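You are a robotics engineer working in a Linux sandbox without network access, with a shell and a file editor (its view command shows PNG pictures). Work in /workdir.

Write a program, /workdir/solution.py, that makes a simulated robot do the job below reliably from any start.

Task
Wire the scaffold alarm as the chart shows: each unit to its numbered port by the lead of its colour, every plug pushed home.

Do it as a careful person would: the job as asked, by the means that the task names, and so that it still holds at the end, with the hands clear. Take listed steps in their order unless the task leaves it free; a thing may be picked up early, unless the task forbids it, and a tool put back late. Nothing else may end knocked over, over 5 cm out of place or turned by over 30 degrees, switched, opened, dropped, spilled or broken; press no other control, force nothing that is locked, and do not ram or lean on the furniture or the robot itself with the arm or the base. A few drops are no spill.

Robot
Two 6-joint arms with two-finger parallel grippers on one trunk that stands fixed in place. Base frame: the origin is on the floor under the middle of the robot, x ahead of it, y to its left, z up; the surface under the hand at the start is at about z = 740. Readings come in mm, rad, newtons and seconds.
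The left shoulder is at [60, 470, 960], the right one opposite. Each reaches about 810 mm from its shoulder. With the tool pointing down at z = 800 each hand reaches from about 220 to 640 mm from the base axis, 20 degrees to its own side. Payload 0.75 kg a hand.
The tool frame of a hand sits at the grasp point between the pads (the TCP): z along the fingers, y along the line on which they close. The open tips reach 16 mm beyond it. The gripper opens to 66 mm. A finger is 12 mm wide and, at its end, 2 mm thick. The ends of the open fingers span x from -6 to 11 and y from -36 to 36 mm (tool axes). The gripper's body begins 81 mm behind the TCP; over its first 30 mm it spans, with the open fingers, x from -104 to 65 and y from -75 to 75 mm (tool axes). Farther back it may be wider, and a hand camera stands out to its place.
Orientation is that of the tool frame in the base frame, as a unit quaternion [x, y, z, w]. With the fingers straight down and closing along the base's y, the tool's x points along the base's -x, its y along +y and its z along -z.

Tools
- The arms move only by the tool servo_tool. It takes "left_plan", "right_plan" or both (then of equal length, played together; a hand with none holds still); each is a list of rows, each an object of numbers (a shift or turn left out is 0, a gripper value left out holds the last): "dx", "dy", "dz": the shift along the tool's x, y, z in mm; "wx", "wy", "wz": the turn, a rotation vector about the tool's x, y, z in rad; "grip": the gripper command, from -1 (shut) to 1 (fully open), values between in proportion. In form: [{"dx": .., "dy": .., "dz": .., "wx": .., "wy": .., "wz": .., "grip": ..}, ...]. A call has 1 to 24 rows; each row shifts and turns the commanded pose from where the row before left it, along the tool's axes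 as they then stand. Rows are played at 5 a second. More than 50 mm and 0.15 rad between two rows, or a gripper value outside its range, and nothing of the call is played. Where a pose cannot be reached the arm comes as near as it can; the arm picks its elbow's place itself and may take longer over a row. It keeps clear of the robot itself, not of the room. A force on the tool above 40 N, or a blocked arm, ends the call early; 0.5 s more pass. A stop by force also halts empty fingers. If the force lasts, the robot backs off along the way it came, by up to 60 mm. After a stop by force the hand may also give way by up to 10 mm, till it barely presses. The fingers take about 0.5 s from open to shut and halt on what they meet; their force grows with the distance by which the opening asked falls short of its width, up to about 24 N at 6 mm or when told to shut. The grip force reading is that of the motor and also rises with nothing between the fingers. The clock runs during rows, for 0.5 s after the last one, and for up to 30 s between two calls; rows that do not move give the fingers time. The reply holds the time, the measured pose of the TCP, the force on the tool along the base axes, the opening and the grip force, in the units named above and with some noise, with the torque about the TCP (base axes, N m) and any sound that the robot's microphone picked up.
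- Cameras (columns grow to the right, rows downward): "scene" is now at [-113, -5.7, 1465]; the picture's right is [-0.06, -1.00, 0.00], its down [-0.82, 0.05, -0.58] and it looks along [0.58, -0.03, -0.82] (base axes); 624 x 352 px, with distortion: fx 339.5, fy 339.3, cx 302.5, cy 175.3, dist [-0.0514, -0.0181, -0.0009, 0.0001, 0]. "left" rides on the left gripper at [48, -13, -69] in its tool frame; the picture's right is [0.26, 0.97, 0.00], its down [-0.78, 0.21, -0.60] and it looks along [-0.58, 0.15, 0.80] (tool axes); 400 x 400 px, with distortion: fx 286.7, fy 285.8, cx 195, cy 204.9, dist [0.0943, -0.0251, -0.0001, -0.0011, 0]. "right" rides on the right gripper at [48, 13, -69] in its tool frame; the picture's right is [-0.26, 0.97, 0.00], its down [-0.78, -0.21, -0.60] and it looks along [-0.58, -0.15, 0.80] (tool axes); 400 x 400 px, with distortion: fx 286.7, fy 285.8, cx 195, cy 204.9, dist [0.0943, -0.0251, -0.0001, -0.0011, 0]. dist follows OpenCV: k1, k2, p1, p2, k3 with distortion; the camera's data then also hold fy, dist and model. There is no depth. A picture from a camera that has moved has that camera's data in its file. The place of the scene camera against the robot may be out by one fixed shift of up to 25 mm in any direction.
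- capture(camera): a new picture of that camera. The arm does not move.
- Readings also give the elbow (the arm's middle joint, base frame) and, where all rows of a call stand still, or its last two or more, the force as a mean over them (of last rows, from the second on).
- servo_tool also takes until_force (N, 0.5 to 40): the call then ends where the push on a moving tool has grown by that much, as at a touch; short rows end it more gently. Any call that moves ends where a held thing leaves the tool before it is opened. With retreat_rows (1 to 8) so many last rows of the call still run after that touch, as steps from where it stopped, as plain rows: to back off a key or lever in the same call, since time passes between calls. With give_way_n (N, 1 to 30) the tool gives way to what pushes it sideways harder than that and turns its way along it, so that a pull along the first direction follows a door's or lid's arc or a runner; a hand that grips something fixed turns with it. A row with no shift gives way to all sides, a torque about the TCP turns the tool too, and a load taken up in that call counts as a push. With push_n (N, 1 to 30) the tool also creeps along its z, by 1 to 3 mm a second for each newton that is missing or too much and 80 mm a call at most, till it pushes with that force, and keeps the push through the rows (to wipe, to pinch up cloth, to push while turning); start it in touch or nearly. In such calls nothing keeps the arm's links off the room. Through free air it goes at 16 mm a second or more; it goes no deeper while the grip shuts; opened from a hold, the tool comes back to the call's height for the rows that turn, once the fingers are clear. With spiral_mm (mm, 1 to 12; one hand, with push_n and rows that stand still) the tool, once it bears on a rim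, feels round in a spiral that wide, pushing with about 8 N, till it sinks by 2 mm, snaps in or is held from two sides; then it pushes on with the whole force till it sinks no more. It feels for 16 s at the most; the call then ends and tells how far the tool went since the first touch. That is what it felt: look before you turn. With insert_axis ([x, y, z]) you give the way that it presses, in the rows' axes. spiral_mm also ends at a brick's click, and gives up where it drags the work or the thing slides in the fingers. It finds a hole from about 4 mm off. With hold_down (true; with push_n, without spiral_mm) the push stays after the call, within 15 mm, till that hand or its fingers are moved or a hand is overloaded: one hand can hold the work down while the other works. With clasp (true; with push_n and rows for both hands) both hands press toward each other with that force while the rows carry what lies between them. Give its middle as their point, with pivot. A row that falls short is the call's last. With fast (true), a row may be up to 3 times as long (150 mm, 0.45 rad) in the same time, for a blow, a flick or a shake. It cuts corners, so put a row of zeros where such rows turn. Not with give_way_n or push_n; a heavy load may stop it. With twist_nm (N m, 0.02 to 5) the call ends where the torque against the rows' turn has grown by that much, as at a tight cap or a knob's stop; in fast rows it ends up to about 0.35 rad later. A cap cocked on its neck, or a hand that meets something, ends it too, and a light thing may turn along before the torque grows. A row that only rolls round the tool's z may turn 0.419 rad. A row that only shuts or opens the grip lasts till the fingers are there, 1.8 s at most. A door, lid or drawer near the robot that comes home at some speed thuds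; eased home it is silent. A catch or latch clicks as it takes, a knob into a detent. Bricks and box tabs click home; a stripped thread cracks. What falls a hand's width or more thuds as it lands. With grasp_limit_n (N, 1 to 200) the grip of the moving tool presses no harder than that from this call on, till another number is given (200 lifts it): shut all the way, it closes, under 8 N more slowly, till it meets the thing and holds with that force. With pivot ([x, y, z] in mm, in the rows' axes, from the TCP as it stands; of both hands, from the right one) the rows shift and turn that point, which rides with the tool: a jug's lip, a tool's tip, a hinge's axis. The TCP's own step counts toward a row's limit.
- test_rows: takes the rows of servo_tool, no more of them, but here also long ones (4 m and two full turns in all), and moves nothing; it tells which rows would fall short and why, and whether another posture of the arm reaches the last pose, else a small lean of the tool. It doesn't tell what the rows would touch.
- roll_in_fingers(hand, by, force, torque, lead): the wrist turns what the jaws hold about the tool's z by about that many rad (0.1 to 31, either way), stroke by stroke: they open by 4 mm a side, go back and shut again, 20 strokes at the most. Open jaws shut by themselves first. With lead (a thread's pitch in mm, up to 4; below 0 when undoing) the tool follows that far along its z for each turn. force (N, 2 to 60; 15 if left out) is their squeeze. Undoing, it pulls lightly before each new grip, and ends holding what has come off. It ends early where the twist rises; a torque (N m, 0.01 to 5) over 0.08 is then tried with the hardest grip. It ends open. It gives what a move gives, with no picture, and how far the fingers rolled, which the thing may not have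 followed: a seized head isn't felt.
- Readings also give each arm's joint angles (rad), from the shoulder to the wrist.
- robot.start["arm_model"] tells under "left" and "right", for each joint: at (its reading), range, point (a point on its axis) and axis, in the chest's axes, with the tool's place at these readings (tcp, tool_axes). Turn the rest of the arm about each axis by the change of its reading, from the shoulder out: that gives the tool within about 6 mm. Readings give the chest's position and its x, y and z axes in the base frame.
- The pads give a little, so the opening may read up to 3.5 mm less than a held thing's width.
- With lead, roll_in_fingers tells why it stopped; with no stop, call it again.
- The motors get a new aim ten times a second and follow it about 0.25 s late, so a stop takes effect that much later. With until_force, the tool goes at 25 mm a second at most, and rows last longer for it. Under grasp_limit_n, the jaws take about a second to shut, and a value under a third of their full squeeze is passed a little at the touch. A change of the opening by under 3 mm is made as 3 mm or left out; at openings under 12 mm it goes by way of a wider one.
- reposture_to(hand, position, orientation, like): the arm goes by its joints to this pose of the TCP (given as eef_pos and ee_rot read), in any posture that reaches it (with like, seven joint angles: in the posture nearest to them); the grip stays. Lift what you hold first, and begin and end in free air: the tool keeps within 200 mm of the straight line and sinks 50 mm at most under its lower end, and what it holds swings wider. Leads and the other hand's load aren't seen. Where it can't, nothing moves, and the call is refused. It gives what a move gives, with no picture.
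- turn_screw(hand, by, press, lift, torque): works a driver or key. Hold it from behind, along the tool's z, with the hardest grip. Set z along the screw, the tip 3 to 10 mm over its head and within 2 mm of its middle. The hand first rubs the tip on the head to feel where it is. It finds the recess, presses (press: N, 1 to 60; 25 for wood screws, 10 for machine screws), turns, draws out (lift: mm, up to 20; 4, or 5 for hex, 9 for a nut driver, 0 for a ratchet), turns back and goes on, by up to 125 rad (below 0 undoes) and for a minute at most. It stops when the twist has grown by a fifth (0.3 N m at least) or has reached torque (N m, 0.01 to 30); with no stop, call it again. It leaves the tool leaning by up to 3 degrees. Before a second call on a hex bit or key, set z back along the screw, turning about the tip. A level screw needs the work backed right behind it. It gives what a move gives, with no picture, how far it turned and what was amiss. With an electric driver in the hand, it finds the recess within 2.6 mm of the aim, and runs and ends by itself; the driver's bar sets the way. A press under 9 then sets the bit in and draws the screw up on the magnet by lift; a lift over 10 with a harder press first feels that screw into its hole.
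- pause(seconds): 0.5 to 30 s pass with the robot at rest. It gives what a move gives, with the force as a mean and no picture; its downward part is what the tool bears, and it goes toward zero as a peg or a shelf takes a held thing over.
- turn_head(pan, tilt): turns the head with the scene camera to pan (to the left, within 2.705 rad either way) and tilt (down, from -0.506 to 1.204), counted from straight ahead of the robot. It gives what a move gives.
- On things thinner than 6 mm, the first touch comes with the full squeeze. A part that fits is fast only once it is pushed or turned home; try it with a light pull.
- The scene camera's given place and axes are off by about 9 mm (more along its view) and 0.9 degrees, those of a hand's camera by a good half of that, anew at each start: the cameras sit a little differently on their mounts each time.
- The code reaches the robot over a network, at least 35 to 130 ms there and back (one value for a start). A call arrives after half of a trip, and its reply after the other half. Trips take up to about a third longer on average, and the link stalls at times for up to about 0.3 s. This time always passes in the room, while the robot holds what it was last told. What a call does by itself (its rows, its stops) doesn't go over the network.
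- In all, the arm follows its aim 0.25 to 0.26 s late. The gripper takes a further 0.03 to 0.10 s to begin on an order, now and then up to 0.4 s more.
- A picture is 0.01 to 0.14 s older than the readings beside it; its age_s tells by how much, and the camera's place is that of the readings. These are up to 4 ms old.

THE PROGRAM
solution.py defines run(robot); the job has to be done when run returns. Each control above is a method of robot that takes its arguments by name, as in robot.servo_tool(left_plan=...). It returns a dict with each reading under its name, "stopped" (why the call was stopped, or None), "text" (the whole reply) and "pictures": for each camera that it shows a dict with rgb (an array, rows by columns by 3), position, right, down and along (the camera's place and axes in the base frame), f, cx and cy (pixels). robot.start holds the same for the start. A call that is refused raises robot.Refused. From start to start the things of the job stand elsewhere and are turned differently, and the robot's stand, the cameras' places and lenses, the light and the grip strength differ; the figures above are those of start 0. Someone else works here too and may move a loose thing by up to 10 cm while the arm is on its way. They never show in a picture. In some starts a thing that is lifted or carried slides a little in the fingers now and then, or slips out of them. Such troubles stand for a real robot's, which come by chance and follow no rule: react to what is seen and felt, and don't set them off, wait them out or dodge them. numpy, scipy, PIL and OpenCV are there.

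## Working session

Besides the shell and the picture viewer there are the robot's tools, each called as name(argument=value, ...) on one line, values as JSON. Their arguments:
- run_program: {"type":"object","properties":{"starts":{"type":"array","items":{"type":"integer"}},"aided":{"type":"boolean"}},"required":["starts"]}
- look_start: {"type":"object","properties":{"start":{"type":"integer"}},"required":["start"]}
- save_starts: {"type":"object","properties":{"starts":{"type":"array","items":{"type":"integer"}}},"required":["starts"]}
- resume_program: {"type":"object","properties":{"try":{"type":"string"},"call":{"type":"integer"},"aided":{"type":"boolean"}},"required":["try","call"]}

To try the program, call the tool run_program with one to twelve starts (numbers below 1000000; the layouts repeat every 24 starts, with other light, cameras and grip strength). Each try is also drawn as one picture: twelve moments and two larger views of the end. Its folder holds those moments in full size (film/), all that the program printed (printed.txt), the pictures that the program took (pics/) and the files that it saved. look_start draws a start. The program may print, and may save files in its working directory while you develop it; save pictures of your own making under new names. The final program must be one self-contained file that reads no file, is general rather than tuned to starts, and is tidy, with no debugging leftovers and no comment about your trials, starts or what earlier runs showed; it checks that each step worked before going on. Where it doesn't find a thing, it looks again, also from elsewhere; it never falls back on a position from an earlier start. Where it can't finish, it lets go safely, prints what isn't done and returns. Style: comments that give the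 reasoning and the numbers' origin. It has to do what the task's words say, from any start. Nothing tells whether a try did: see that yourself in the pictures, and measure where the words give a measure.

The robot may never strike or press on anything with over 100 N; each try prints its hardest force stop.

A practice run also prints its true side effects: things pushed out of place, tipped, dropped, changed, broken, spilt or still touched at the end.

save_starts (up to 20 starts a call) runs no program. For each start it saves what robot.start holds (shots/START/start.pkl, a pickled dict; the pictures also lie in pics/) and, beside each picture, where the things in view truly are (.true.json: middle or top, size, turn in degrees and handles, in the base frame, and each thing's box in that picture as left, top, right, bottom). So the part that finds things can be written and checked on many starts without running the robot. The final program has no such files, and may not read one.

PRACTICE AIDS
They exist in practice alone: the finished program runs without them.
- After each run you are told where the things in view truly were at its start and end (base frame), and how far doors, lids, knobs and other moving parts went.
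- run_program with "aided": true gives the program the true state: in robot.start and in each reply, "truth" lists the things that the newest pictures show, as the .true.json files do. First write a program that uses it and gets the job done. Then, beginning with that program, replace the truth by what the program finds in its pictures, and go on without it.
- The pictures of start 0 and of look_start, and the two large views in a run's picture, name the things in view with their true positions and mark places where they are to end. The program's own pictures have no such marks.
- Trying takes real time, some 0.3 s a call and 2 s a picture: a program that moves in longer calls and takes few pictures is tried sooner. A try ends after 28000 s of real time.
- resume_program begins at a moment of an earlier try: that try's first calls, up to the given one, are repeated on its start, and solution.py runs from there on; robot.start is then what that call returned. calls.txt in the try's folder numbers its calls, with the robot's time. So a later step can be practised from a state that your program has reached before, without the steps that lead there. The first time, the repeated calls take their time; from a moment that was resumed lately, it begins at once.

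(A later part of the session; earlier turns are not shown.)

View /workdir/m1.png

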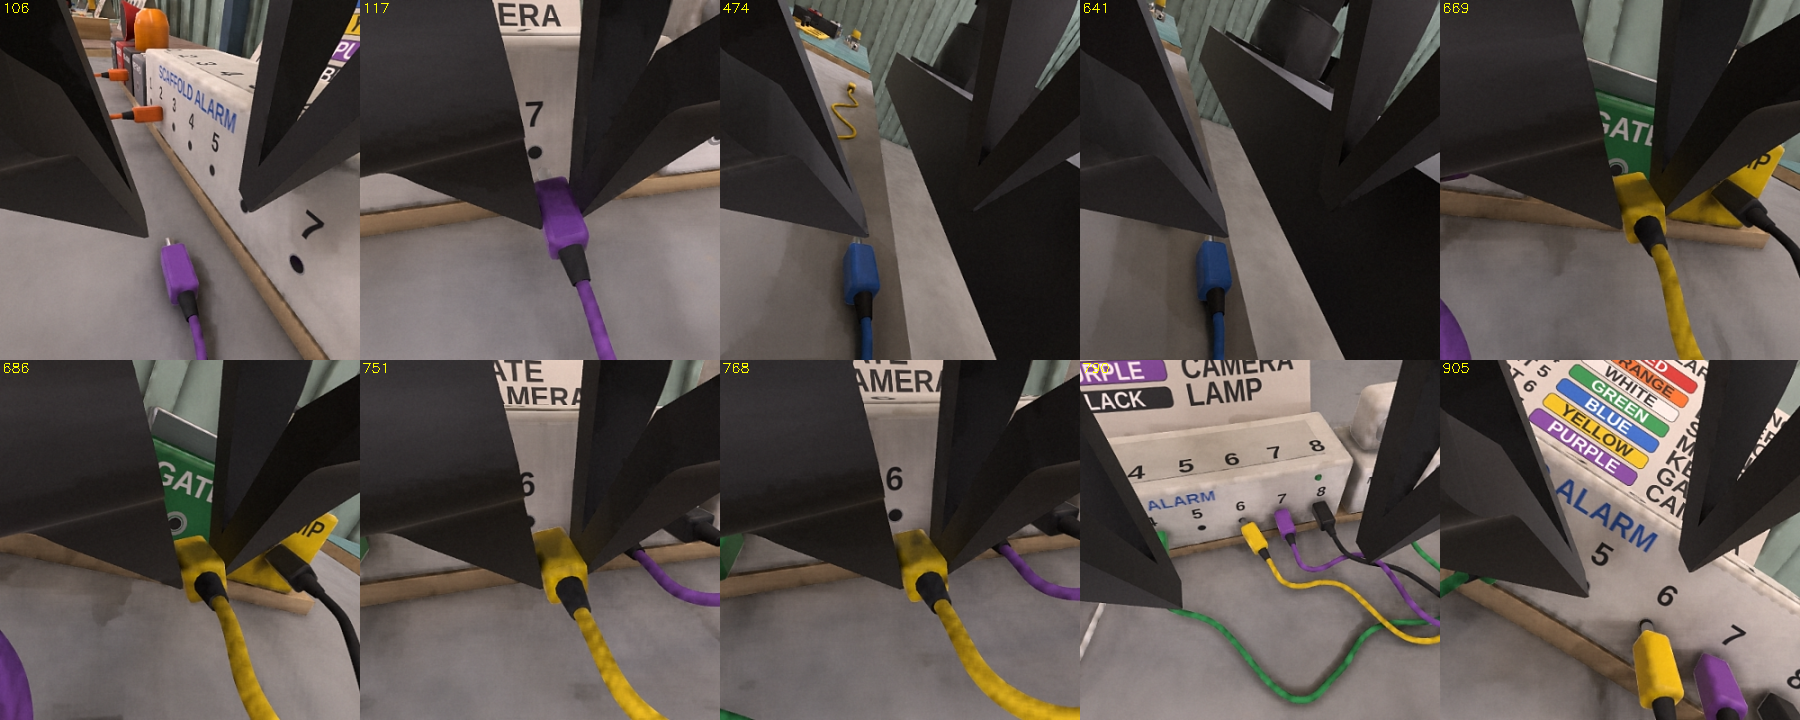

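```bash
cd /workdir && wc -l src/*.py && cat src/a_head.py src/b_arm.py
```

```text
  187 src/a_head.py
  273 src/b_arm.py
  201 src/c_row.py
  271 src/d_plugs.py
  129 src/e_bench.py
  145 src/f_plan.py
  490 src/g_job.py
 1696 total
"""Wire the scaffold alarm: each unit to its numbered port by the lead of its colour.

The head camera finds the row of units.  Each arm then calibrates its joint readings and its
camera on the row's sockets, and the hand cameras map the loose plugs.  Plug by plug, a hand
takes the body between its fingertips, measures how it sits there, leads the pin into the socket
and pushes it home along its axis.  At the end all sixteen sockets are looked at once more.

Lengths are in mm and angles in rad.  Unless said otherwise, places are in the site frame: its
origin is on the table under the middle of the hub's face, x points into that face, y to the left
and z up.
"""
from collections import namedtuple
from copy import copy

import cv2
import numpy as np
from scipy.spatial.transform import Rotation

# ---------------------------------------------------------------------------------------------
# The equipment.  Its dimensions were measured by triangulation in hand-camera pictures.

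SOCKET_Z = 36.0
UNIT_Y = {"BATTERY": 385.0, "SIREN": 320.0, "BEACON": 255.0, "KEYPAD": 190.0,
          "MOTION": -190.0, "CAMERA": -255.0, "GATE": -320.0, "LAMP": -385.0}
PORT_Y = {f"port {n}": 162.0 - 36.0 * n for n in range(1, 9)}
SOCKETS = {name: np.array([0.0, y, SOCKET_Z]) for name, y in {**UNIT_Y, **PORT_Y}.items()}
UNIT_PAINT = {"BATTERY": (45, 42, 45), "SIREN": (180, 30, 30), "BEACON": (50, 48, 52),
              "KEYPAD": (90, 90, 100), "MOTION": (205, 200, 195), "CAMERA": (205, 200, 195),
              "GATE": (25, 115, 55), "LAMP": (210, 170, 20)}
# What stands on each unit's box: the x of its front, its half width and the z of its top.
UNIT_TOP = {"BATTERY": (8, 27, 80), "SIREN": (-2, 25, 118), "BEACON": (6, 22, 114), "KEYPAD": (0, 27, 73),
            "MOTION": (4, 22, 108), "CAMERA": (-5, 16, 112), "GATE": (8, 27, 86), "LAMP": (8, 27, 114)}
BOARD_TOP, UNIT_BOX_TOP, HUB_TOP = 14.0, 68.0, 80.0
UNIT_HALF, HUB_HALF, BOARD_HALF = 27.0, 150.0, 432.0
TABLE_EDGE = -260.0

# A plug, along its own x from the middle of its square body.
BODY_HALF = np.array([13.0, 6.2, 6.2])
PIN_TIP = 22.0
BOOT_END, BOOT_RADII = -23.0, (3.9, 2.9)
PIN_LENGTH = PIN_TIP - BODY_HALF[0]
# From plug to plug of a lead laid out, and how far apart its cord lets them be without pulling.
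LEAD_LENGTH, TETHER = 360.0, 300.0

CHART = {"red": ("BATTERY", "port 1"), "orange": ("BEACON", "port 2"), "white": ("SIREN", "port 3"),
         "green": ("MOTION", "port 4"), "blue": ("KEYPAD", "port 5"), "yellow": ("GATE", "port 6"),
         "purple": ("CAMERA", "port 7"), "black": ("LAMP", "port 8")}

X, Y, Z = np.eye(3)
RNG = np.random.default_rng(0)


class Failed(Exception):
    """A step did not work; the message says which."""


# ---------------------------------------------------------------------------------------------
# Geometry

def turn(vector):
    return cv2.Rodrigues(np.asarray(vector, float))[0]


def turn_of(matrix):
    return Rotation.from_matrix(matrix).as_rotvec()


def wrap(angle):
    return (angle + np.pi) % (2 * np.pi) - np.pi


def frame(yaw, tilt=0.0, roll=0.0):
    """Axes with x heading along yaw, rolled about that heading and then raised by tilt."""
    return Rotation.from_euler("ZXY", np.stack(np.broadcast_arrays(yaw, roll, -tilt), -1)).as_matrix()


FINGERS_DOWN = np.diag([-1.0, 1.0, -1.0])


def hand_axes(yaw, tilt, roll=0.0):
    """Tool axes with the camera looking along yaw and the fingers pointing down and, by tilt, ahead."""
    return frame(yaw, tilt, roll) @ FINGERS_DOWN


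def hand_angles(axes):
    yaw, roll, pitch = Rotation.from_matrix(axes @ FINGERS_DOWN).as_euler("ZXY")
    return np.array([yaw, -pitch, roll])


def grid(*ranges):
    return np.stack(np.meshgrid(*ranges, indexing="ij"), -1).reshape(-1, len(ranges)).astype(float)


def corners(box):
    """The corners of a box that is given by its lowest and its highest one."""
    return np.where(grid([0, 1], [0, 1], [0, 1]) > 0, box[1], box[0])


def climb(score, start, spread, rounds=6, count=300):
    """Maximise score by the cross-entropy method: sample, keep the best tenth, narrow down."""
    best, cover = np.array(start, float), np.diag(np.square(spread, dtype=float))
    middle, top = best, -np.inf
    for _ in range(rounds):
        tries = middle + RNG.standard_normal((count, len(best))) @ np.linalg.cholesky(cover).T
        tries[0], tries[1] = best, middle
        values = score(tries)
        order = np.argsort(-values)
        best, top, elite = tries[order[0]], values[order[0]], tries[order[:count // 10]]
        middle, cover = elite.mean(0), 0.85 * np.cov(elite.T) + 0.15 * cover
    return best, top


# ---------------------------------------------------------------------------------------------
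# Pictures

def finger_planes(opening, side, margin):
    """Half-spaces (n, d), n.p <= d in tool axes, that enclose one finger: a wedge 10 mm wide and
    1.5 mm thick at its tip, 16.5 mm beyond the TCP, that grows towards the gripper's body."""
    planes = [((0, 0, 1), 16.5), ((0, 0, -1), 75.0),
              ((0, -side, 0), -opening / 2), ((0, side, 0.38), opening / 2 + 7.8),
              ((-1, 0, 0.39), 8.5), ((1, 0, 0.33), 13.5)]
    return [(np.array(n, float), d + margin) for n, d in planes]


class View:
    """A picture with its camera's lens and its place and axes."""

    def __init__(self, picture, place=None, axes=None):
        self.rgb = np.asarray(picture["rgb"], np.float32)
        self.focal = np.array([picture["f"], picture.get("fy", picture["f"])])
        self.centre = np.array([picture["cx"], picture["cy"]])
        self.lens = np.array(picture.get("dist", np.zeros(5)), float)
        self.size = np.array(self.rgb.shape[1::-1])
        self.place = np.array(picture["position"], float) if place is None else place
        self.axes = np.column_stack([picture[k] for k in ("right", "down", "along")]) if axes is None else axes
        self.clear = np.ones(self.rgb.shape[:2], np.float32)

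    def pixels(self, points):
        """Where points show.  Those behind or far beside the lens are put outside the picture."""
        local = ((points - self.place) @ self.axes).astype(np.float32)
        depth = np.maximum(local[..., 2], 1.0)
        a, b = local[..., 0] / depth, local[..., 1] / depth
        r2 = np.minimum(a * a + b * b, 2.0)
        k1, k2, p1, p2, k3 = self.lens.tolist()
        radial = 1 + r2 * (k1 + r2 * (k2 + r2 * k3))
        u = (a * radial + 2 * p1 * a * b + p2 * (r2 + 2 * a * a)) * float(self.focal[0]) + float(self.centre[0])
        v = (b * radial + 2 * p2 * a * b + p1 * (r2 + 2 * b * b)) * float(self.focal[1]) + float(self.centre[1])
        return np.where(((r2 < 1.8) & (depth > 1.0))[..., None], np.stack([u, v], -1), np.float32(-99))

    def rays(self, pixels):
        lens = np.array([[self.focal[0], 0, self.centre[0]], [0, self.focal[1], self.centre[1]], [0, 0, 1]])
        flat = cv2.undistortPoints(np.asarray(pixels, float).reshape(-1, 1, 2), lens, self.lens).reshape(-1, 2)
        return np.column_stack([flat, np.ones(len(flat))]) @ self.axes.T

    def mask_fingers(self, tool_place, tool_axes, opening, margin=1.5):
        """Mark the pixels whose rays meet a finger (every other pixel is fine enough)."""
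        columns, rows = np.arange(0, self.size[0], 2) + 0.5, np.arange(0, self.size[1], 2) + 0.5
        rays = self.rays(grid(rows, columns)[:, ::-1]) @ tool_axes
        eye = (self.place - tool_place) @ tool_axes
        hidden = np.zeros(len(rays), bool)
        for side in (-1, 1):
            enter, leave = np.zeros(len(rays)), np.full(len(rays), 1e4)
            for normal, limit in finger_planes(opening, side, margin):
                rate = rays @ normal
                reach = (limit - eye @ normal) / np.where(np.abs(rate) < 1e-9, 1e-9, rate)
                enter = np.where(rate < 0, np.maximum(enter, reach), enter)
                leave = np.where(rate >= 0, np.minimum(leave, reach), leave)
            hidden |= enter < leave
        self.clear = cv2.resize(np.float32(~hidden).reshape(len(rows), -1), tuple(self.size.tolist()))

    def hide(self, corners):
        """Mark the pixels that a convex thing with these corners covers."""
        pixels = self.pixels(corners)
        pixels = pixels[pixels[:, 0] != -99]
        if len(pixels) > 2:
            cv2.fillConvexPoly(self.clear, cv2.convexHull(np.int32(np.round(pixels))), 0.0)

    def shows(self, points):
        """The share of these points that is in the picture and not marked as hidden."""
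        return sample(self.clear, self.pixels(points)).mean()


def sample(image, pixels):
    """Bilinear values of image at an array of pixels; 0 outside it."""
    table = np.asarray(pixels, np.float32).reshape(len(pixels), -1, 2)
    return cv2.remap(image, table, None, cv2.INTER_LINEAR).reshape(pixels.shape[:-1] + image.shape[2:])



# ---------------------------------------------------------------------------------------------
# The arms.  A pose is six numbers: the place of the grip point, and the hand's yaw, tilt and roll.

# The middle of the patch on which the fingertips hold a plug, in tool axes.
GRIP_POINT = np.array([2.5, 0.0, 9.0])


def tool_of(poses):
    """The TCP's place and the tool axes that belong to poses."""
    axes = hand_axes(poses[..., 3], poses[..., 4], poses[..., 5])
    return poses[..., :3] - axes @ GRIP_POINT, axes


def shifted(pose, shift):
    return pose + np.r_[shift, 0, 0, 0]


def spin(axis, a, b):
    """The angle about axis that turns a towards b."""
    return np.arctan2(np.cross(a, b) @ axis, (a * b).sum(-1) - (a @ axis) * (b @ axis))


class Chain:
    """The kinematics of one arm, in the base frame."""

    # The readings list seven joints; the third is a blank.
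    USED = [0, 1, 3, 4, 5, 6]

    def __init__(self, model, chest):
        self.at = np.array(model["at"])[self.USED]
        self.range = np.array(model["range"])[self.USED]
        self.points = np.array(model["point"])[self.USED] + chest
        self.axes = np.array(model["axis"])[self.USED]
        self.axes /= np.linalg.norm(self.axes, axis=1, keepdims=True)
        self.tool = np.array(model["tcp"]) + chest, Rotation.from_matrix(np.transpose(model["tool_axes"])).as_matrix()

    def forward(self, joints):
        """The TCP's place, the tool axes, and the 6 x 6 Jacobian (shift, then turn)."""
        turned, shift = np.eye(3), np.zeros(3)
        axes, points = np.empty((2, 6, 3))
        for i, angle in enumerate(joints - self.at):
            axes[i], points[i] = turned @ self.axes[i], turned @ self.points[i] + shift
            turned = turned @ turn(self.axes[i] * angle)
            shift = points[i] - turned @ self.points[i]
        place = turned @ self.tool[0] + shift
        return place, turned @ self.tool[1], np.vstack([np.cross(axes, place - points).T, axes.T])

    def inverse(self, places, axes):
        """Joint angles for n tool poses, with the elbow up and the wrist bent down.  The last three
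        axes meet in a point, which settles the first three.  Out of reach, the elbow is straight."""
        def joint(i, angles):
            return Rotation.from_rotvec(np.outer(angles, self.axes[i]))

        a = self.axes
        shoulder, elbow, wrist = self.points[[1, 2, 4]]
        upper, fore = shoulder - elbow, wrist - elbow
        whole = Rotation.from_matrix(axes @ self.tool[1].T)
        target = places - whole.apply(self.tool[0] - wrist) - shoulder
        cosine = (upper @ upper + fore @ fore - (target ** 2).sum(1)) / (2 * np.linalg.norm(upper) * np.linalg.norm(fore))
        inner, bend = spin(a[2], upper, fore), spin(a[4], a[3], a[5])
        q0 = spin(a[0], wrist - shoulder, target)
        q2 = np.sign(inner) * np.arccos(np.clip(cosine, -1, 1)) - inner
        q1 = spin(a[1], joint(2, q2).apply(fore) - upper, joint(0, -q0).apply(target))
        rest = (joint(0, q0) * joint(1, q1) * joint(2, q2)).inv() * whole
        q4 = np.sign(bend) * np.arccos(np.clip(rest.apply(a[5]) @ a[3], -1, 1)) - bend
        q3 = spin(a[3], joint(4, q4).apply(a[5]), rest.apply(a[5]))
        q5 = spin(a[5], a[4], ((joint(3, q3) * joint(4, q4)).inv() * rest).apply(a[4]))
        return wrap(self.at + np.column_stack([q0, q1, q2, q3, q4, q5]))


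class Arm:
    """Moves one hand in the site frame, allowing for the calibration and for the joints' play."""

    # Of each joint, in N m per rad, from the give of the arm under a push.
    STIFFNESS = np.array([140.0, 200.0, 300.0, 110.0, 190.0, 60.0])

    def __init__(self, robot, index, calibration):
        self.robot, self.index, self.calibration = robot, index, calibration
        self.name, self.side = (("left", 1), ("right", -1))[index]
        self.chain = Chain(robot.start["arm_model"][self.name], np.array(robot.start["chest position"]))
        self.sounds = ""
        self.read(robot.start)
        self.aim = self.joints.copy()
        place, axes = self.read_tool()
        view = View(robot.start["pictures"][self.name])
        self.mount = (view.place - place) @ axes, Rotation.from_matrix(axes.T @ view.axes).as_matrix()
        # Friction leaves a joint short of its aim: by the first row when it rose, by the second
        # when it fell.  These are first guesses; every free move updates them.
        self.lags = np.array([[-3, -12, -6, 0, -6, -6], [2, 24, 9, 7, 2, 1]]) / 1000

    def read_tool(self):
        return np.array(self.reply[self.name + "_eef_pos"]), Rotation.from_quat(self.reply[self.name + "_ee_rot"]).as_matrix()

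    def read(self, reply):
        """Take in a reply.  Joint angles are rounded to 1 mrad, so the tool's pose refines them."""
        self.reply = reply
        self.sounds += str(reply.get("heard") or "")
        self.opening = reply[self.name + "_gripper_width"]
        joints = np.array(reply[self.name + "_joint angles"])[Chain.USED]
        place, axes, jacobian = self.chain.forward(joints)
        read_place, read_axes = self.read_tool()
        rates = np.vstack([np.eye(6) / 0.0006, jacobian[:3] / 0.15, jacobian[3:] / 0.001])
        misses = np.r_[np.zeros(6), (read_place - place) / 0.15, turn_of(read_axes @ axes.T) / 0.001]
        self.joints = joints + np.linalg.lstsq(rates, misses, rcond=None)[0]

    def heard(self, sound):
        """Whether that sound came since the last asking."""
        came, self.sounds = sound in self.sounds, self.sounds.replace(sound, "")
        return came

    def force(self):
        return np.array(self.reply[self.name + "_contact_force"]) @ self.calibration.site()[1]

    def tool(self, joints=None):
        """Where the TCP and the tool axes truly are, in the site frame."""
        origin, site = self.calibration.site()
        place, axes, _ = self.chain.forward((self.joints if joints is None else joints) + self.calibration.of(self)[0])
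        return (place - origin) @ site, site.T @ axes

    def pose(self):
        place, axes = self.tool()
        return self.unwound(np.r_[place + axes @ GRIP_POINT, hand_angles(axes)])

    def from_shoulder(self, poses):
        origin, site = self.calibration.site()
        return poses[..., :2] - ((self.chain.points[1] - origin) @ site)[:2]

    def mirrored(self, pose):
        """This hand's counterpart of a pose that is given for the left one."""
        return np.multiply(pose, [1, self.side] * 3)

    def unwound(self, poses):
        """Poses with their yaw within half a turn of the arm's own heading, as the wrist needs it."""
        way = self.from_shoulder(poses)
        heading = np.arctan2(way[..., 1], way[..., 0])
        poses = np.array(poses, float)
        poses[..., 3] = heading + wrap(poses[..., 3] - heading)
        return poses

    def joints_for(self, poses):
        """What the joints have to read at each of n poses."""
        origin, site = self.calibration.site()
        places, axes = tool_of(poses)
        return self.chain.inverse(places @ site.T + origin, site @ axes) - self.calibration.of(self)[0]

    def strain(self, poses):
        """For each of n poses: 0 where the arm is at ease and 1 at the edge of what it does well: a
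        joint near its stop, the elbow nearly straight (at 0.2 rad) or the wrist (at 0)."""
        joints = self.joints_for(poses)
        to_stop = np.minimum(joints - self.chain.range[:, 0], self.chain.range[:, 1] - joints).min(1)
        return np.max([(0.35 - to_stop) / 0.25, (1.0 - joints[:, 2]) / 0.42, (0.7 - joints[:, 4]) / 0.42, 0 * to_stop], axis=0)

    def effort(self, poses):
        strain = self.strain(poses)
        return np.where(strain > 1, np.inf, strain ** 2)

    def easiest(self, pose, shifts, tilts, rolls):
        """The least strained of the poses that lie by one of these shifts to the arm's own side, tilts
        and rolls from the given one; small changes are preferred.  None if all are out of reach."""
        changes = grid([0], shifts, [0], [0], tilts, rolls) * [1, self.side, 1, 1, 1, -self.side]
        poses = pose + changes
        costs = self.effort(poses) + ((changes / [1, 150, 1, 1, 0.7, 0.9]) ** 2).sum(1)
        return poses[costs.argmin()] if np.isfinite(costs.min()) else None

    def camera_on(self, place, axes):
        """The camera's place and axes on a tool that has these."""
        _, shift, twist = self.calibration.of(self)
        return place + axes @ (self.mount[0] + shift), axes @ turn(twist) @ self.mount[1]

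    def look(self, margin=1.5):
        view = View(self.robot.capture(camera=self.name)["pictures"][self.name])
        self.place_view(view)
        view.mask_fingers(*self.tool(), self.opening, margin)
        return view

    def place_view(self, view):
        view.place, view.axes = self.camera_on(*self.tool())

    def rows_to(self, aims, longest=48.0, widest=0.145):
        """Rows that lead the commanded pose through these joint aims, one each if the limits allow."""
        rows = []
        place, axes, _ = self.chain.forward(self.aim)
        for aim in aims:
            next_place, next_axes, _ = self.chain.forward(aim)
            shift, twist = next_place - place, turn_of(axes.T @ next_axes)
            parts = int(max(np.linalg.norm(shift) / longest, np.linalg.norm(twist) / widest)) + 1
            for part in range(parts):
                step = np.r_[shift @ axes @ turn(twist * part / parts), twist] / parts
                rows.append(dict(zip(("dx", "dy", "dz", "wx", "wy", "wz"), step.tolist())))
            place, axes = next_place, next_axes
        return rows

    def may_go(self, pose):
        """Whether the robot, which keeps clear of its own body, would let the hand go to a pose nearby."""
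        rows = self.rows_to(self.joints_for(pose[None]), 1000.0, 1.0)
        return "fall short" not in self.robot.test_rows(**{self.name + "_plan": rows})["text"]

    def play(self, aims, opening=None):
        rows = self.rows_to(aims)
        if opening is not None:
            rows[0]["grip"] = opening / 33.0 - 1
        self.aim = np.array(aims[-1])
        for first in range(0, len(rows), 24):
            self.read(self.robot.servo_tool(**{self.name + "_plan": rows[first:first + 24]}))
            if self.reply["stopped"]:
                # After a stop the commanded pose is the measured one.
                self.aim = self.joints.copy()
                raise Failed(self.reply["stopped"])

    def route(self, poses, step):
        """Poses, at most step mm and 0.12 rad apart, that ease from each given one to the next."""
        start, parts = self.pose(), []
        for goal in self.unwound(np.array(poses)):
            change = goal - start
            count = int(1.57 * max(np.linalg.norm(change[:3]) / step, np.linalg.norm(change[3:]) / 0.12)) + 2
            parts.append(start + np.outer(1 - np.cos(np.pi * np.arange(1, count + 1) / count), change) / 2)
            start = goal
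        return np.vstack(parts)

    def lags_at(self, pose):
        """The shoulder's friction grows with its load: by 6.5 mrad for each 100 mm of reach."""
        lags = self.lags.copy()
        lags[1, 1] += 6.5e-5 * (np.linalg.norm(self.from_shoulder(pose)) - 440)
        return lags

    def move(self, *poses, step=36.0, opening=None, free=True):
        """Go through poses, aiming each joint past its goal by its lag.  Not free: it may touch."""
        before = last = self.joints
        lag, way, aims = self.joints - self.aim, np.zeros(6), []
        route = self.route(poses, step)
        for pose, joints in zip(route, self.joints_for(route)):
            moving = np.abs(joints - last) > 0.001
            way, last = np.where(moving, np.sign(joints - last), way), np.where(moving, joints, last)
            rising, falling = self.lags_at(pose)
            aims.append(joints - np.where(way > 0, rising, np.where(way < 0, falling, lag)))
        self.play(aims, opening)
        if free:
            # Allowing for the play leaves 2 to 6 mm; much more means that the arm was held back.
            miss = np.linalg.norm(self.pose()[:3] - poses[-1][:3])
            if miss > 30:
                self.reset_aim()
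                raise Failed(f"the {self.name} hand did not get where it was sent")
            way = way * (np.abs(self.joints - before) > 0.0015) * (miss < 12)
            # One reading is noisy, and mostly it is the middle of the play that drifts, not its width.
            surprise = (self.joints - self.aim - np.where(way > 0, rising, falling)) * np.abs(way)
            self.lags += 0.4 * surprise * np.where([way > 0, way < 0], 1.0, 0.9)

    def press(self, pose, lag, point, force):
        """Go to pose, pushing with this force at a point of the tool.  Each joint is aimed past its
        place by what the force bends it, for a soft arm merely sent ahead would push aslant."""
        joints = self.joints_for(pose[None])[0]
        _, axes, jacobian = self.chain.forward(joints + self.calibration.of(self)[0])
        force = self.calibration.site()[1] @ force
        torques = np.r_[force, np.cross(axes @ point, force)] @ jacobian / 1000
        self.play([joints - lag + torques / self.STIFFNESS])

    def reset_aim(self):
        """Command the pose that the hand has, whatever was commanded before."""
        try:
            self.read(self.robot.reposture_to(hand=self.name, position=self.reply[self.name + "_eef_pos"],
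                                              orientation=self.reply[self.name + "_ee_rot"]))
            self.aim = self.joints.copy()
        except self.robot.Refused:
            self.relax()

    def relax(self):
        """Stop pressing: aim each joint at the middle of its play."""
        self.play([self.joints - self.lags_at(self.pose()).mean(0)] * 2)

    def grip(self, opening):
        self.play([self.aim] * 3, opening)
```

```bash
cd /workdir && cat src/e_bench.py src/f_plan.py
```

```text
# ---------------------------------------------------------------------------------------------
# What is on the table, and the room that it leaves for a hand

def finger_points(opening):
    """Points on the outer edges of both fingers, in tool axes from the grip point."""
    back, across, side = grid([0, 6, 12, 19, 27, 37, 50, 68, 86], [0, 0.5, 1], [-1, 1]).T
    x = (-2 - 0.39 * back) * (1 - across) + (8 + 0.3 * back) * across
    return np.column_stack([x, side * (opening / 2 + np.minimum(1.5 + 0.38 * back, 27)), 16.5 - back]) - GRIP_POINT


# The rest of the hand: the fingers' rail, the camera, the motor and the wrist.
PALM_POINTS = np.vstack([grid([-37, -6, 25], np.linspace(-75, 75, 9), [-72, -104]), grid([42, 65], [-25, 25], [-68, -92]),
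                         grid([-104, -80, -55], [-30, 0, 30], [-90, -135]), grid([-40, 40], [-40, 40], [-135, -190])]) - GRIP_POINT

# Boxes, each by its lowest and highest corner.
ROW_BOXES = [[(-4, -BOARD_HALF, -50), (80, BOARD_HALF, BOARD_TOP)], [(0, -HUB_HALF, 0), (80, HUB_HALF, HUB_TOP)]]
ROW_BOXES += [[(0, y - UNIT_HALF, 0), (60, y + UNIT_HALF, UNIT_BOX_TOP)] for y in UNIT_Y.values()]
ROW_BOXES += [[(x, UNIT_Y[name] - half, UNIT_BOX_TOP), (60, UNIT_Y[name] + half, top)] for name, (x, half, top) in UNIT_TOP.items()]

# The robot keeps a hand off the plate that carries its arms: off all that is behind this x of the
# base frame and under this height over the table.
PLATE_X, PLATE_TOP = 180.0, 110.0


class Bench:
    """Which sockets are filled and where the loose plugs were last seen."""

    def __init__(self, calibration):
        self.calibration = calibration
        self.seated = set()
        # Sockets in which a plug may have been left hanging, and those from which one stands proud.
        self.tried, self.proud = set(), set()
        self.loose = {colour: [] for colour in CHART}
        # Guesses at plugs that have moved unseen.
        self.traces = {colour: [] for colour in CHART}
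        # What looked like a plug, but was none to the fingers.
        self.phantoms = []

    def open_sockets(self, colour):
        return [socket for socket in CHART[colour] if socket not in self.seated]

    def missing(self, colour):
        return len(self.open_sockets(colour)) - len(self.loose[colour])

    def forget(self, plug):
        self.loose[plug.colour] = [other for other in self.loose[plug.colour] if other is not plug]

    def lose(self, plug):
        self.forget(plug)
        self.traces[plug.colour].append(plug)

    def reopen(self, socket, plug):
        self.seated.remove(socket)
        self.proud.add(socket)
        self.lose(plug)

    def trace(self, colour):
        """A guess at a missing plug: as it was lost, else a lead's length behind its twin, else before its unit."""
        if self.traces[colour]:
            return self.traces[colour][-1]
        for twin in self.loose[colour]:
            return Plug(colour, twin.place - LEAD_LENGTH * twin.axes[:, 0], frame(twin.yaw + np.pi))
        return Plug(colour, SOCKETS[CHART[colour][0]] - 130 * X, frame(0.0))

    def tow(self, colour, end):
        """One plug of a lead has been taken to end, which drags the other along the row till the cord is slack."""
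        for twin in self.loose[colour]:
            self.lose(twin)
            slack = np.sqrt(max(TETHER ** 2 - (twin.place[0] - end[0]) ** 2, 0))
            twin.place[1] = np.clip(twin.place[1], end[1] - slack, end[1] + slack)

    def clearance(self, poses, opening):
        """For each of n poses, the hand's least distance from the row, the seated plugs and the
        robot's plate, and that of its palm from the table."""
        axes = hand_axes(poses[:, 3], poses[:, 4], poses[:, 5])
        points = np.float32(np.vstack([PALM_POINTS, finger_points(opening)]) @ axes.transpose(0, 2, 1) + poses[:, None, :3])
        origin, site = self.calibration.site()
        least = np.minimum(points[:, :len(PALM_POINTS), 2].min(1) - 8,
                           np.maximum(points @ site[0] + origin[0] - PLATE_X, points[..., 2] - PLATE_TOP).min(1))
        lowest, highest = points.min(1), points.max(1)
        for low, high in np.float32(ROW_BOXES + [seated_box(socket) for socket in self.seated]):
            near = np.all((highest > low - 15) & (lowest < high + 15), axis=1)
            beyond = np.maximum(low - points[near], points[near] - high)
            distance = np.linalg.norm(np.maximum(beyond, 0), axis=-1) + np.minimum(beyond.max(-1), 0)
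            least[near] = np.minimum(least[near], distance.min(1))
        return np.minimum(least, 15.0)

    def crowding(self, poses, opening):
        """A cost for passing close: infinite under 3 mm, which is twice what a hand is placed to."""
        room = self.clearance(poses, opening)
        return np.where(room < 3, np.inf, (np.maximum(9 - room, 0) / 8) ** 2)

    def take_in(self, view, least):
        """Update the plugs from a view: add those that it shows, forget those that it should."""
        hanging = []
        for socket in self.tried - self.seated:
            plug = see_socket(view, socket)
            if plug and plug.likeness > least:
                if face_gap(plug) < HOME_GAP and socket not in self.proud:
                    self.seated.add(socket)
                else:
                    hanging.append(plug)
        plain = copy(view)
        plain.clear = view.clear.copy()
        for socket in self.seated:
            plain.hide(corners(seated_box(socket)))
        for colour in CHART:
            wanted = len(self.open_sockets(colour))
            found = [plug for plug in hanging if plug.colour == colour] + (find_lying(plain, colour, least) if wanted else [])
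            for plug in self.loose[colour]:
                same = [other for other in found if overlap(plug, other)]
                if np.linalg.norm(plug.place - view.place) < 0.85 * sight_range(view) and plain.shows(plug.corners()) > 0.9:
                    # Less will do to confirm a plug than to find one.
                    again = None if same else fit_lying(plain, colour, plug.place)
                    if again and again.likeness > FAINT_LIKENESS:
                        found.append(again)
                    elif not same:
                        self.lose(plug)
                elif all(other.likeness < plug.likeness - 0.1 for other in same):
                    # A glimpse from afar or past a finger doesn't replace a better sight.
                    found = [other for other in found if other not in same] + [plug]
            found = [plug for plug in found if not any(overlap(plug, other) for other in self.phantoms)]
            found = self.loose[colour] = sorted(found, key=lambda plug: -plug.likeness)[:wanted]
            # The traces nearest to known plugs have been followed up.
            traces = self.traces[colour]
            while len(traces) > self.missing(colour):
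                traces.remove(min(traces, key=lambda trace: min([np.linalg.norm(trace.place - plug.place) for plug in found], default=0)))


# ---------------------------------------------------------------------------------------------
# Choosing poses

# The fingers' opening on the way, when coming down over a plug (4 mm to spare on each side) and
# when letting go.
WAY_OPENING, GRASP_OPENING, RELEASE_OPENING = 36.0, 21.0, 20.0
# The opening reads 12 mm on a plug's body, 8 on its boot and 16 with a cord caught beside it.
HELD_WIDTHS = 10.0, 13.8
# A plug stays level, so the hand has one tilt from the table to the socket.  Under 12 degrees the
# fingers lean against the row, over 40 the camera meets the table.
TILTS = np.radians([12, 16, 20, 24, 28, 32, 36, 40])
ROLLS = np.radians([0, -8, 8, -16, 16, -24, 24, -32, 32, -40, 40])


def grasp_poses(places, yaws, tilts, rolls):
    """Poses with the fingers astride plugs at places, and their tips as low as what these rest on:
    the table, or for a plug that hangs in a socket its own underside."""
    angles = np.column_stack(np.broadcast_arrays(yaws, tilts, rolls))
    tips = finger_points(GRASP_OPENING)[:6] @ hand_axes(*angles.T).transpose(0, 2, 1)
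    up = frame(angles[:, 0], 0.0, angles[:, 2])[:, :, 2]
    height = np.where(places[..., 2] < 20, places[..., 2], BODY_HALF[2])
    return np.column_stack([places - up * ((tips[..., 2].min(1) + height) / up[:, 2])[:, None], angles])


def hover_poses(grasps):
    """Above and behind grasps, where the camera sees the plug well under the fingertips."""
    heading = frame(grasps[:, 3])[:, :, 0]
    return grasps + np.column_stack([52 * Z - 18 * heading, np.zeros((len(grasps), 3))])


def grasp_costs(arm, bench, poses):
    """What speaks against each of these poses for taking a plug.
    A rolled hand gets past the row or the robot's plate but holds the plug less deeply."""
    costs = arm.effort(poses) + 0.3 * arm.effort(hover_poses(poses)) + (poses[:, 5] / 0.3) ** 2 + ((poses[:, 4] - 0.38) / 0.6) ** 2
    able = np.isfinite(costs)
    costs[able] += bench.crowding(poses[able], GRASP_OPENING)
    return costs


def insert_options(arm, bench, socket, tilts):
    """For each tilt, the best roll about the plug's axis for pushing it into socket, and its cost."""
    tilt, roll = grid(tilts, np.radians(np.arange(-48, 49, 6))).T
    home = np.column_stack([np.tile(SOCKETS[socket] - X * BODY_HALF[0], (len(tilt), 1)), 0 * tilt, tilt, roll])
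    # Under a push, the commanded pose lies some 25 mm beyond the true one.
    costs = np.max([arm.effort(shifted(home, X * along)) for along in (-35, 0, 12)], axis=0) + (roll / 0.9) ** 2
    able = np.isfinite(costs)
    costs[able] += bench.crowding(home[able], RELEASE_OPENING)
    costs = costs.reshape(len(tilts), -1)
    return roll[costs.argmin(1)], costs.min(1)


def socket_cost(arms, bench, socket):
    """How hard a socket is for the arm that it suits best; 4 stands for out of reach."""
    return min(4.0, *(insert_options(arm, bench, socket, TILTS[::2])[1].min() for arm in arms))


def hindrance(arms, bench, socket):
    """How much harder a plug in this socket would make the open ones beside it."""
    beside = [other for other in PORT_Y.keys() - bench.seated if 0 < abs(PORT_Y[other] - SOCKETS[socket][1]) < 40]
    before = sum(socket_cost(arms, bench, other) for other in beside)
    bench.seated.add(socket)
    after = sum(socket_cost(arms, bench, other) for other in beside)
    bench.seated.remove(socket)
    return after - before


def resting_spots(arms, bench, plug, socket):
    """Places and yaws in which to lay a plug down on its way to socket, and the cost of each: that
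    of going on from there, and of how far its cord has to be dragged and bent."""
    x, y, yaws = grid([-85, -125, -165], SOCKETS[socket][1] + np.arange(-240, 241, 40), np.radians(np.arange(-90, 91, 30))).T
    places = np.column_stack([x, y, np.full(len(x), BODY_HALF[2])])
    costs = np.full(len(x), np.inf)
    for arm in arms:
        for tilt, cost in zip(TILTS, insert_options(arm, bench, socket, TILTS)[1]):
            if np.isfinite(cost):
                costs = np.minimum(costs, cost + grasp_costs(arm, bench, grasp_poses(places, yaws, tilt, 0.0)))
    # Nearer the row, the cords of finished leads lie thicker.
    costs += np.linalg.norm(places - plug.place, axis=1) / 300 + np.abs(wrap(yaws - plug.yaw)) / 4 + x / 250 + 1
    for other in sum(bench.loose.values(), []):
        if other is not plug:
            costs[np.linalg.norm(places - other.place, axis=1) < 55] += 2
    for end in bench.seated.intersection(CHART[plug.colour]):
        costs[np.linalg.norm(places - SOCKETS[end], axis=1) > TETHER - 20] = np.inf
    return places, yaws, costs


def resting_pose(arm, bench, spots, turned, tilt):
    """The best pose, and its cost, for laying down on one of the spots a plug that this arm holds
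    with this tilt, and turned by this angle against the hand."""
    places, yaws, costs = spots
    poses = grasp_poses(places, yaws + turned, tilt, 0.0)
    costs = costs + grasp_costs(arm, bench, poses)
    return poses[costs.argmin()], costs.min()


# A way to deal with a plug: which arm takes it in which pose, and where it lays it down again, if at all.
Option = namedtuple("Option", "cost arm grasp rest")


def options_for(arms, bench, plug, socket):
    """Ways to get a plug to socket.  Laying it down in between is only thought of where there is no
    good way in one grasp; then the hand may also take it from its pin's end."""
    tilts, rolls = grid(TILTS, ROLLS).T
    options = []
    for arm in arms:
        poses = grasp_poses(plug.place, plug.yaw, tilts, rolls)
        costs = grasp_costs(arm, bench, poses) + np.repeat(insert_options(arm, bench, socket, TILTS)[1], len(ROLLS))
        options += [Option(cost, arm, pose, None) for cost, pose in zip(costs, poses) if np.isfinite(cost)]
    if all(option.cost > 3.5 for option in options):
        spots = resting_spots(arms, bench, plug, socket)
        for arm in arms:
            for turned in (0, np.pi):
                for tilt in (0.0, *TILTS[::2]):
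                    poses = grasp_poses(plug.place, plug.yaw + turned, tilt, ROLLS)
                    costs = grasp_costs(arm, bench, poses)
                    if np.isfinite(costs.min()):
                        rest, more = resting_pose(arm, bench, spots, turned, tilt)
                        options += [Option(cost, arm, pose, rest) for cost, pose in zip(costs + more + 1, poses) if np.isfinite(cost)]
    return options


def way_to(arm, bench, goal, height, opening):
    """Poses that lead to goal at about this height, clear of things and within the arm's reach; None
    if there are none.  Ways that go higher, that turn farther from the row, that tilt the hand less
    meanwhile or that go lower, down to 45 mm, are tried in the order of their extra effort."""
    start, goal = arm.pose(), arm.unwound(goal)
    ends = np.array([start, goal])
    room = min(7.0, bench.clearance(ends, opening).min() - 1)
    ways = grid([rise for rise in (0, 15, 35, 70, 120, -25, -50) if height + rise >= 45], [0, 55, 80, 110], [0, 0.2, 0.4])
    for rise, back, upright in ways[np.argsort(np.abs(ways) @ [1.0, 0.4, 120.0] + 100 * (ways[:, 0] < 0))]:
        raised = np.maximum(ends, [-np.inf, -np.inf, height + rise, -np.inf, -np.inf, -np.inf])
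        drawn = raised - [0, 0, 0, 0, upright, 0]
        if back:
            drawn[:, 0] = np.minimum(drawn[:, 0], -back)
        poses, last = [], start
        for pose in (raised[0], drawn[0], drawn[1], raised[1]):
            if min(np.abs((pose - other) * [1, 1, 1, 100, 100, 100]).max() for other in (last, goal)) > 3:
                poses.append(pose)
                last = pose
        route = arm.route(poses + [goal], 20.0)
        if arm.strain(route).max() < 1.2 and bench.clearance(route, opening).min() > room:
            return poses + [goal]
    return None
```

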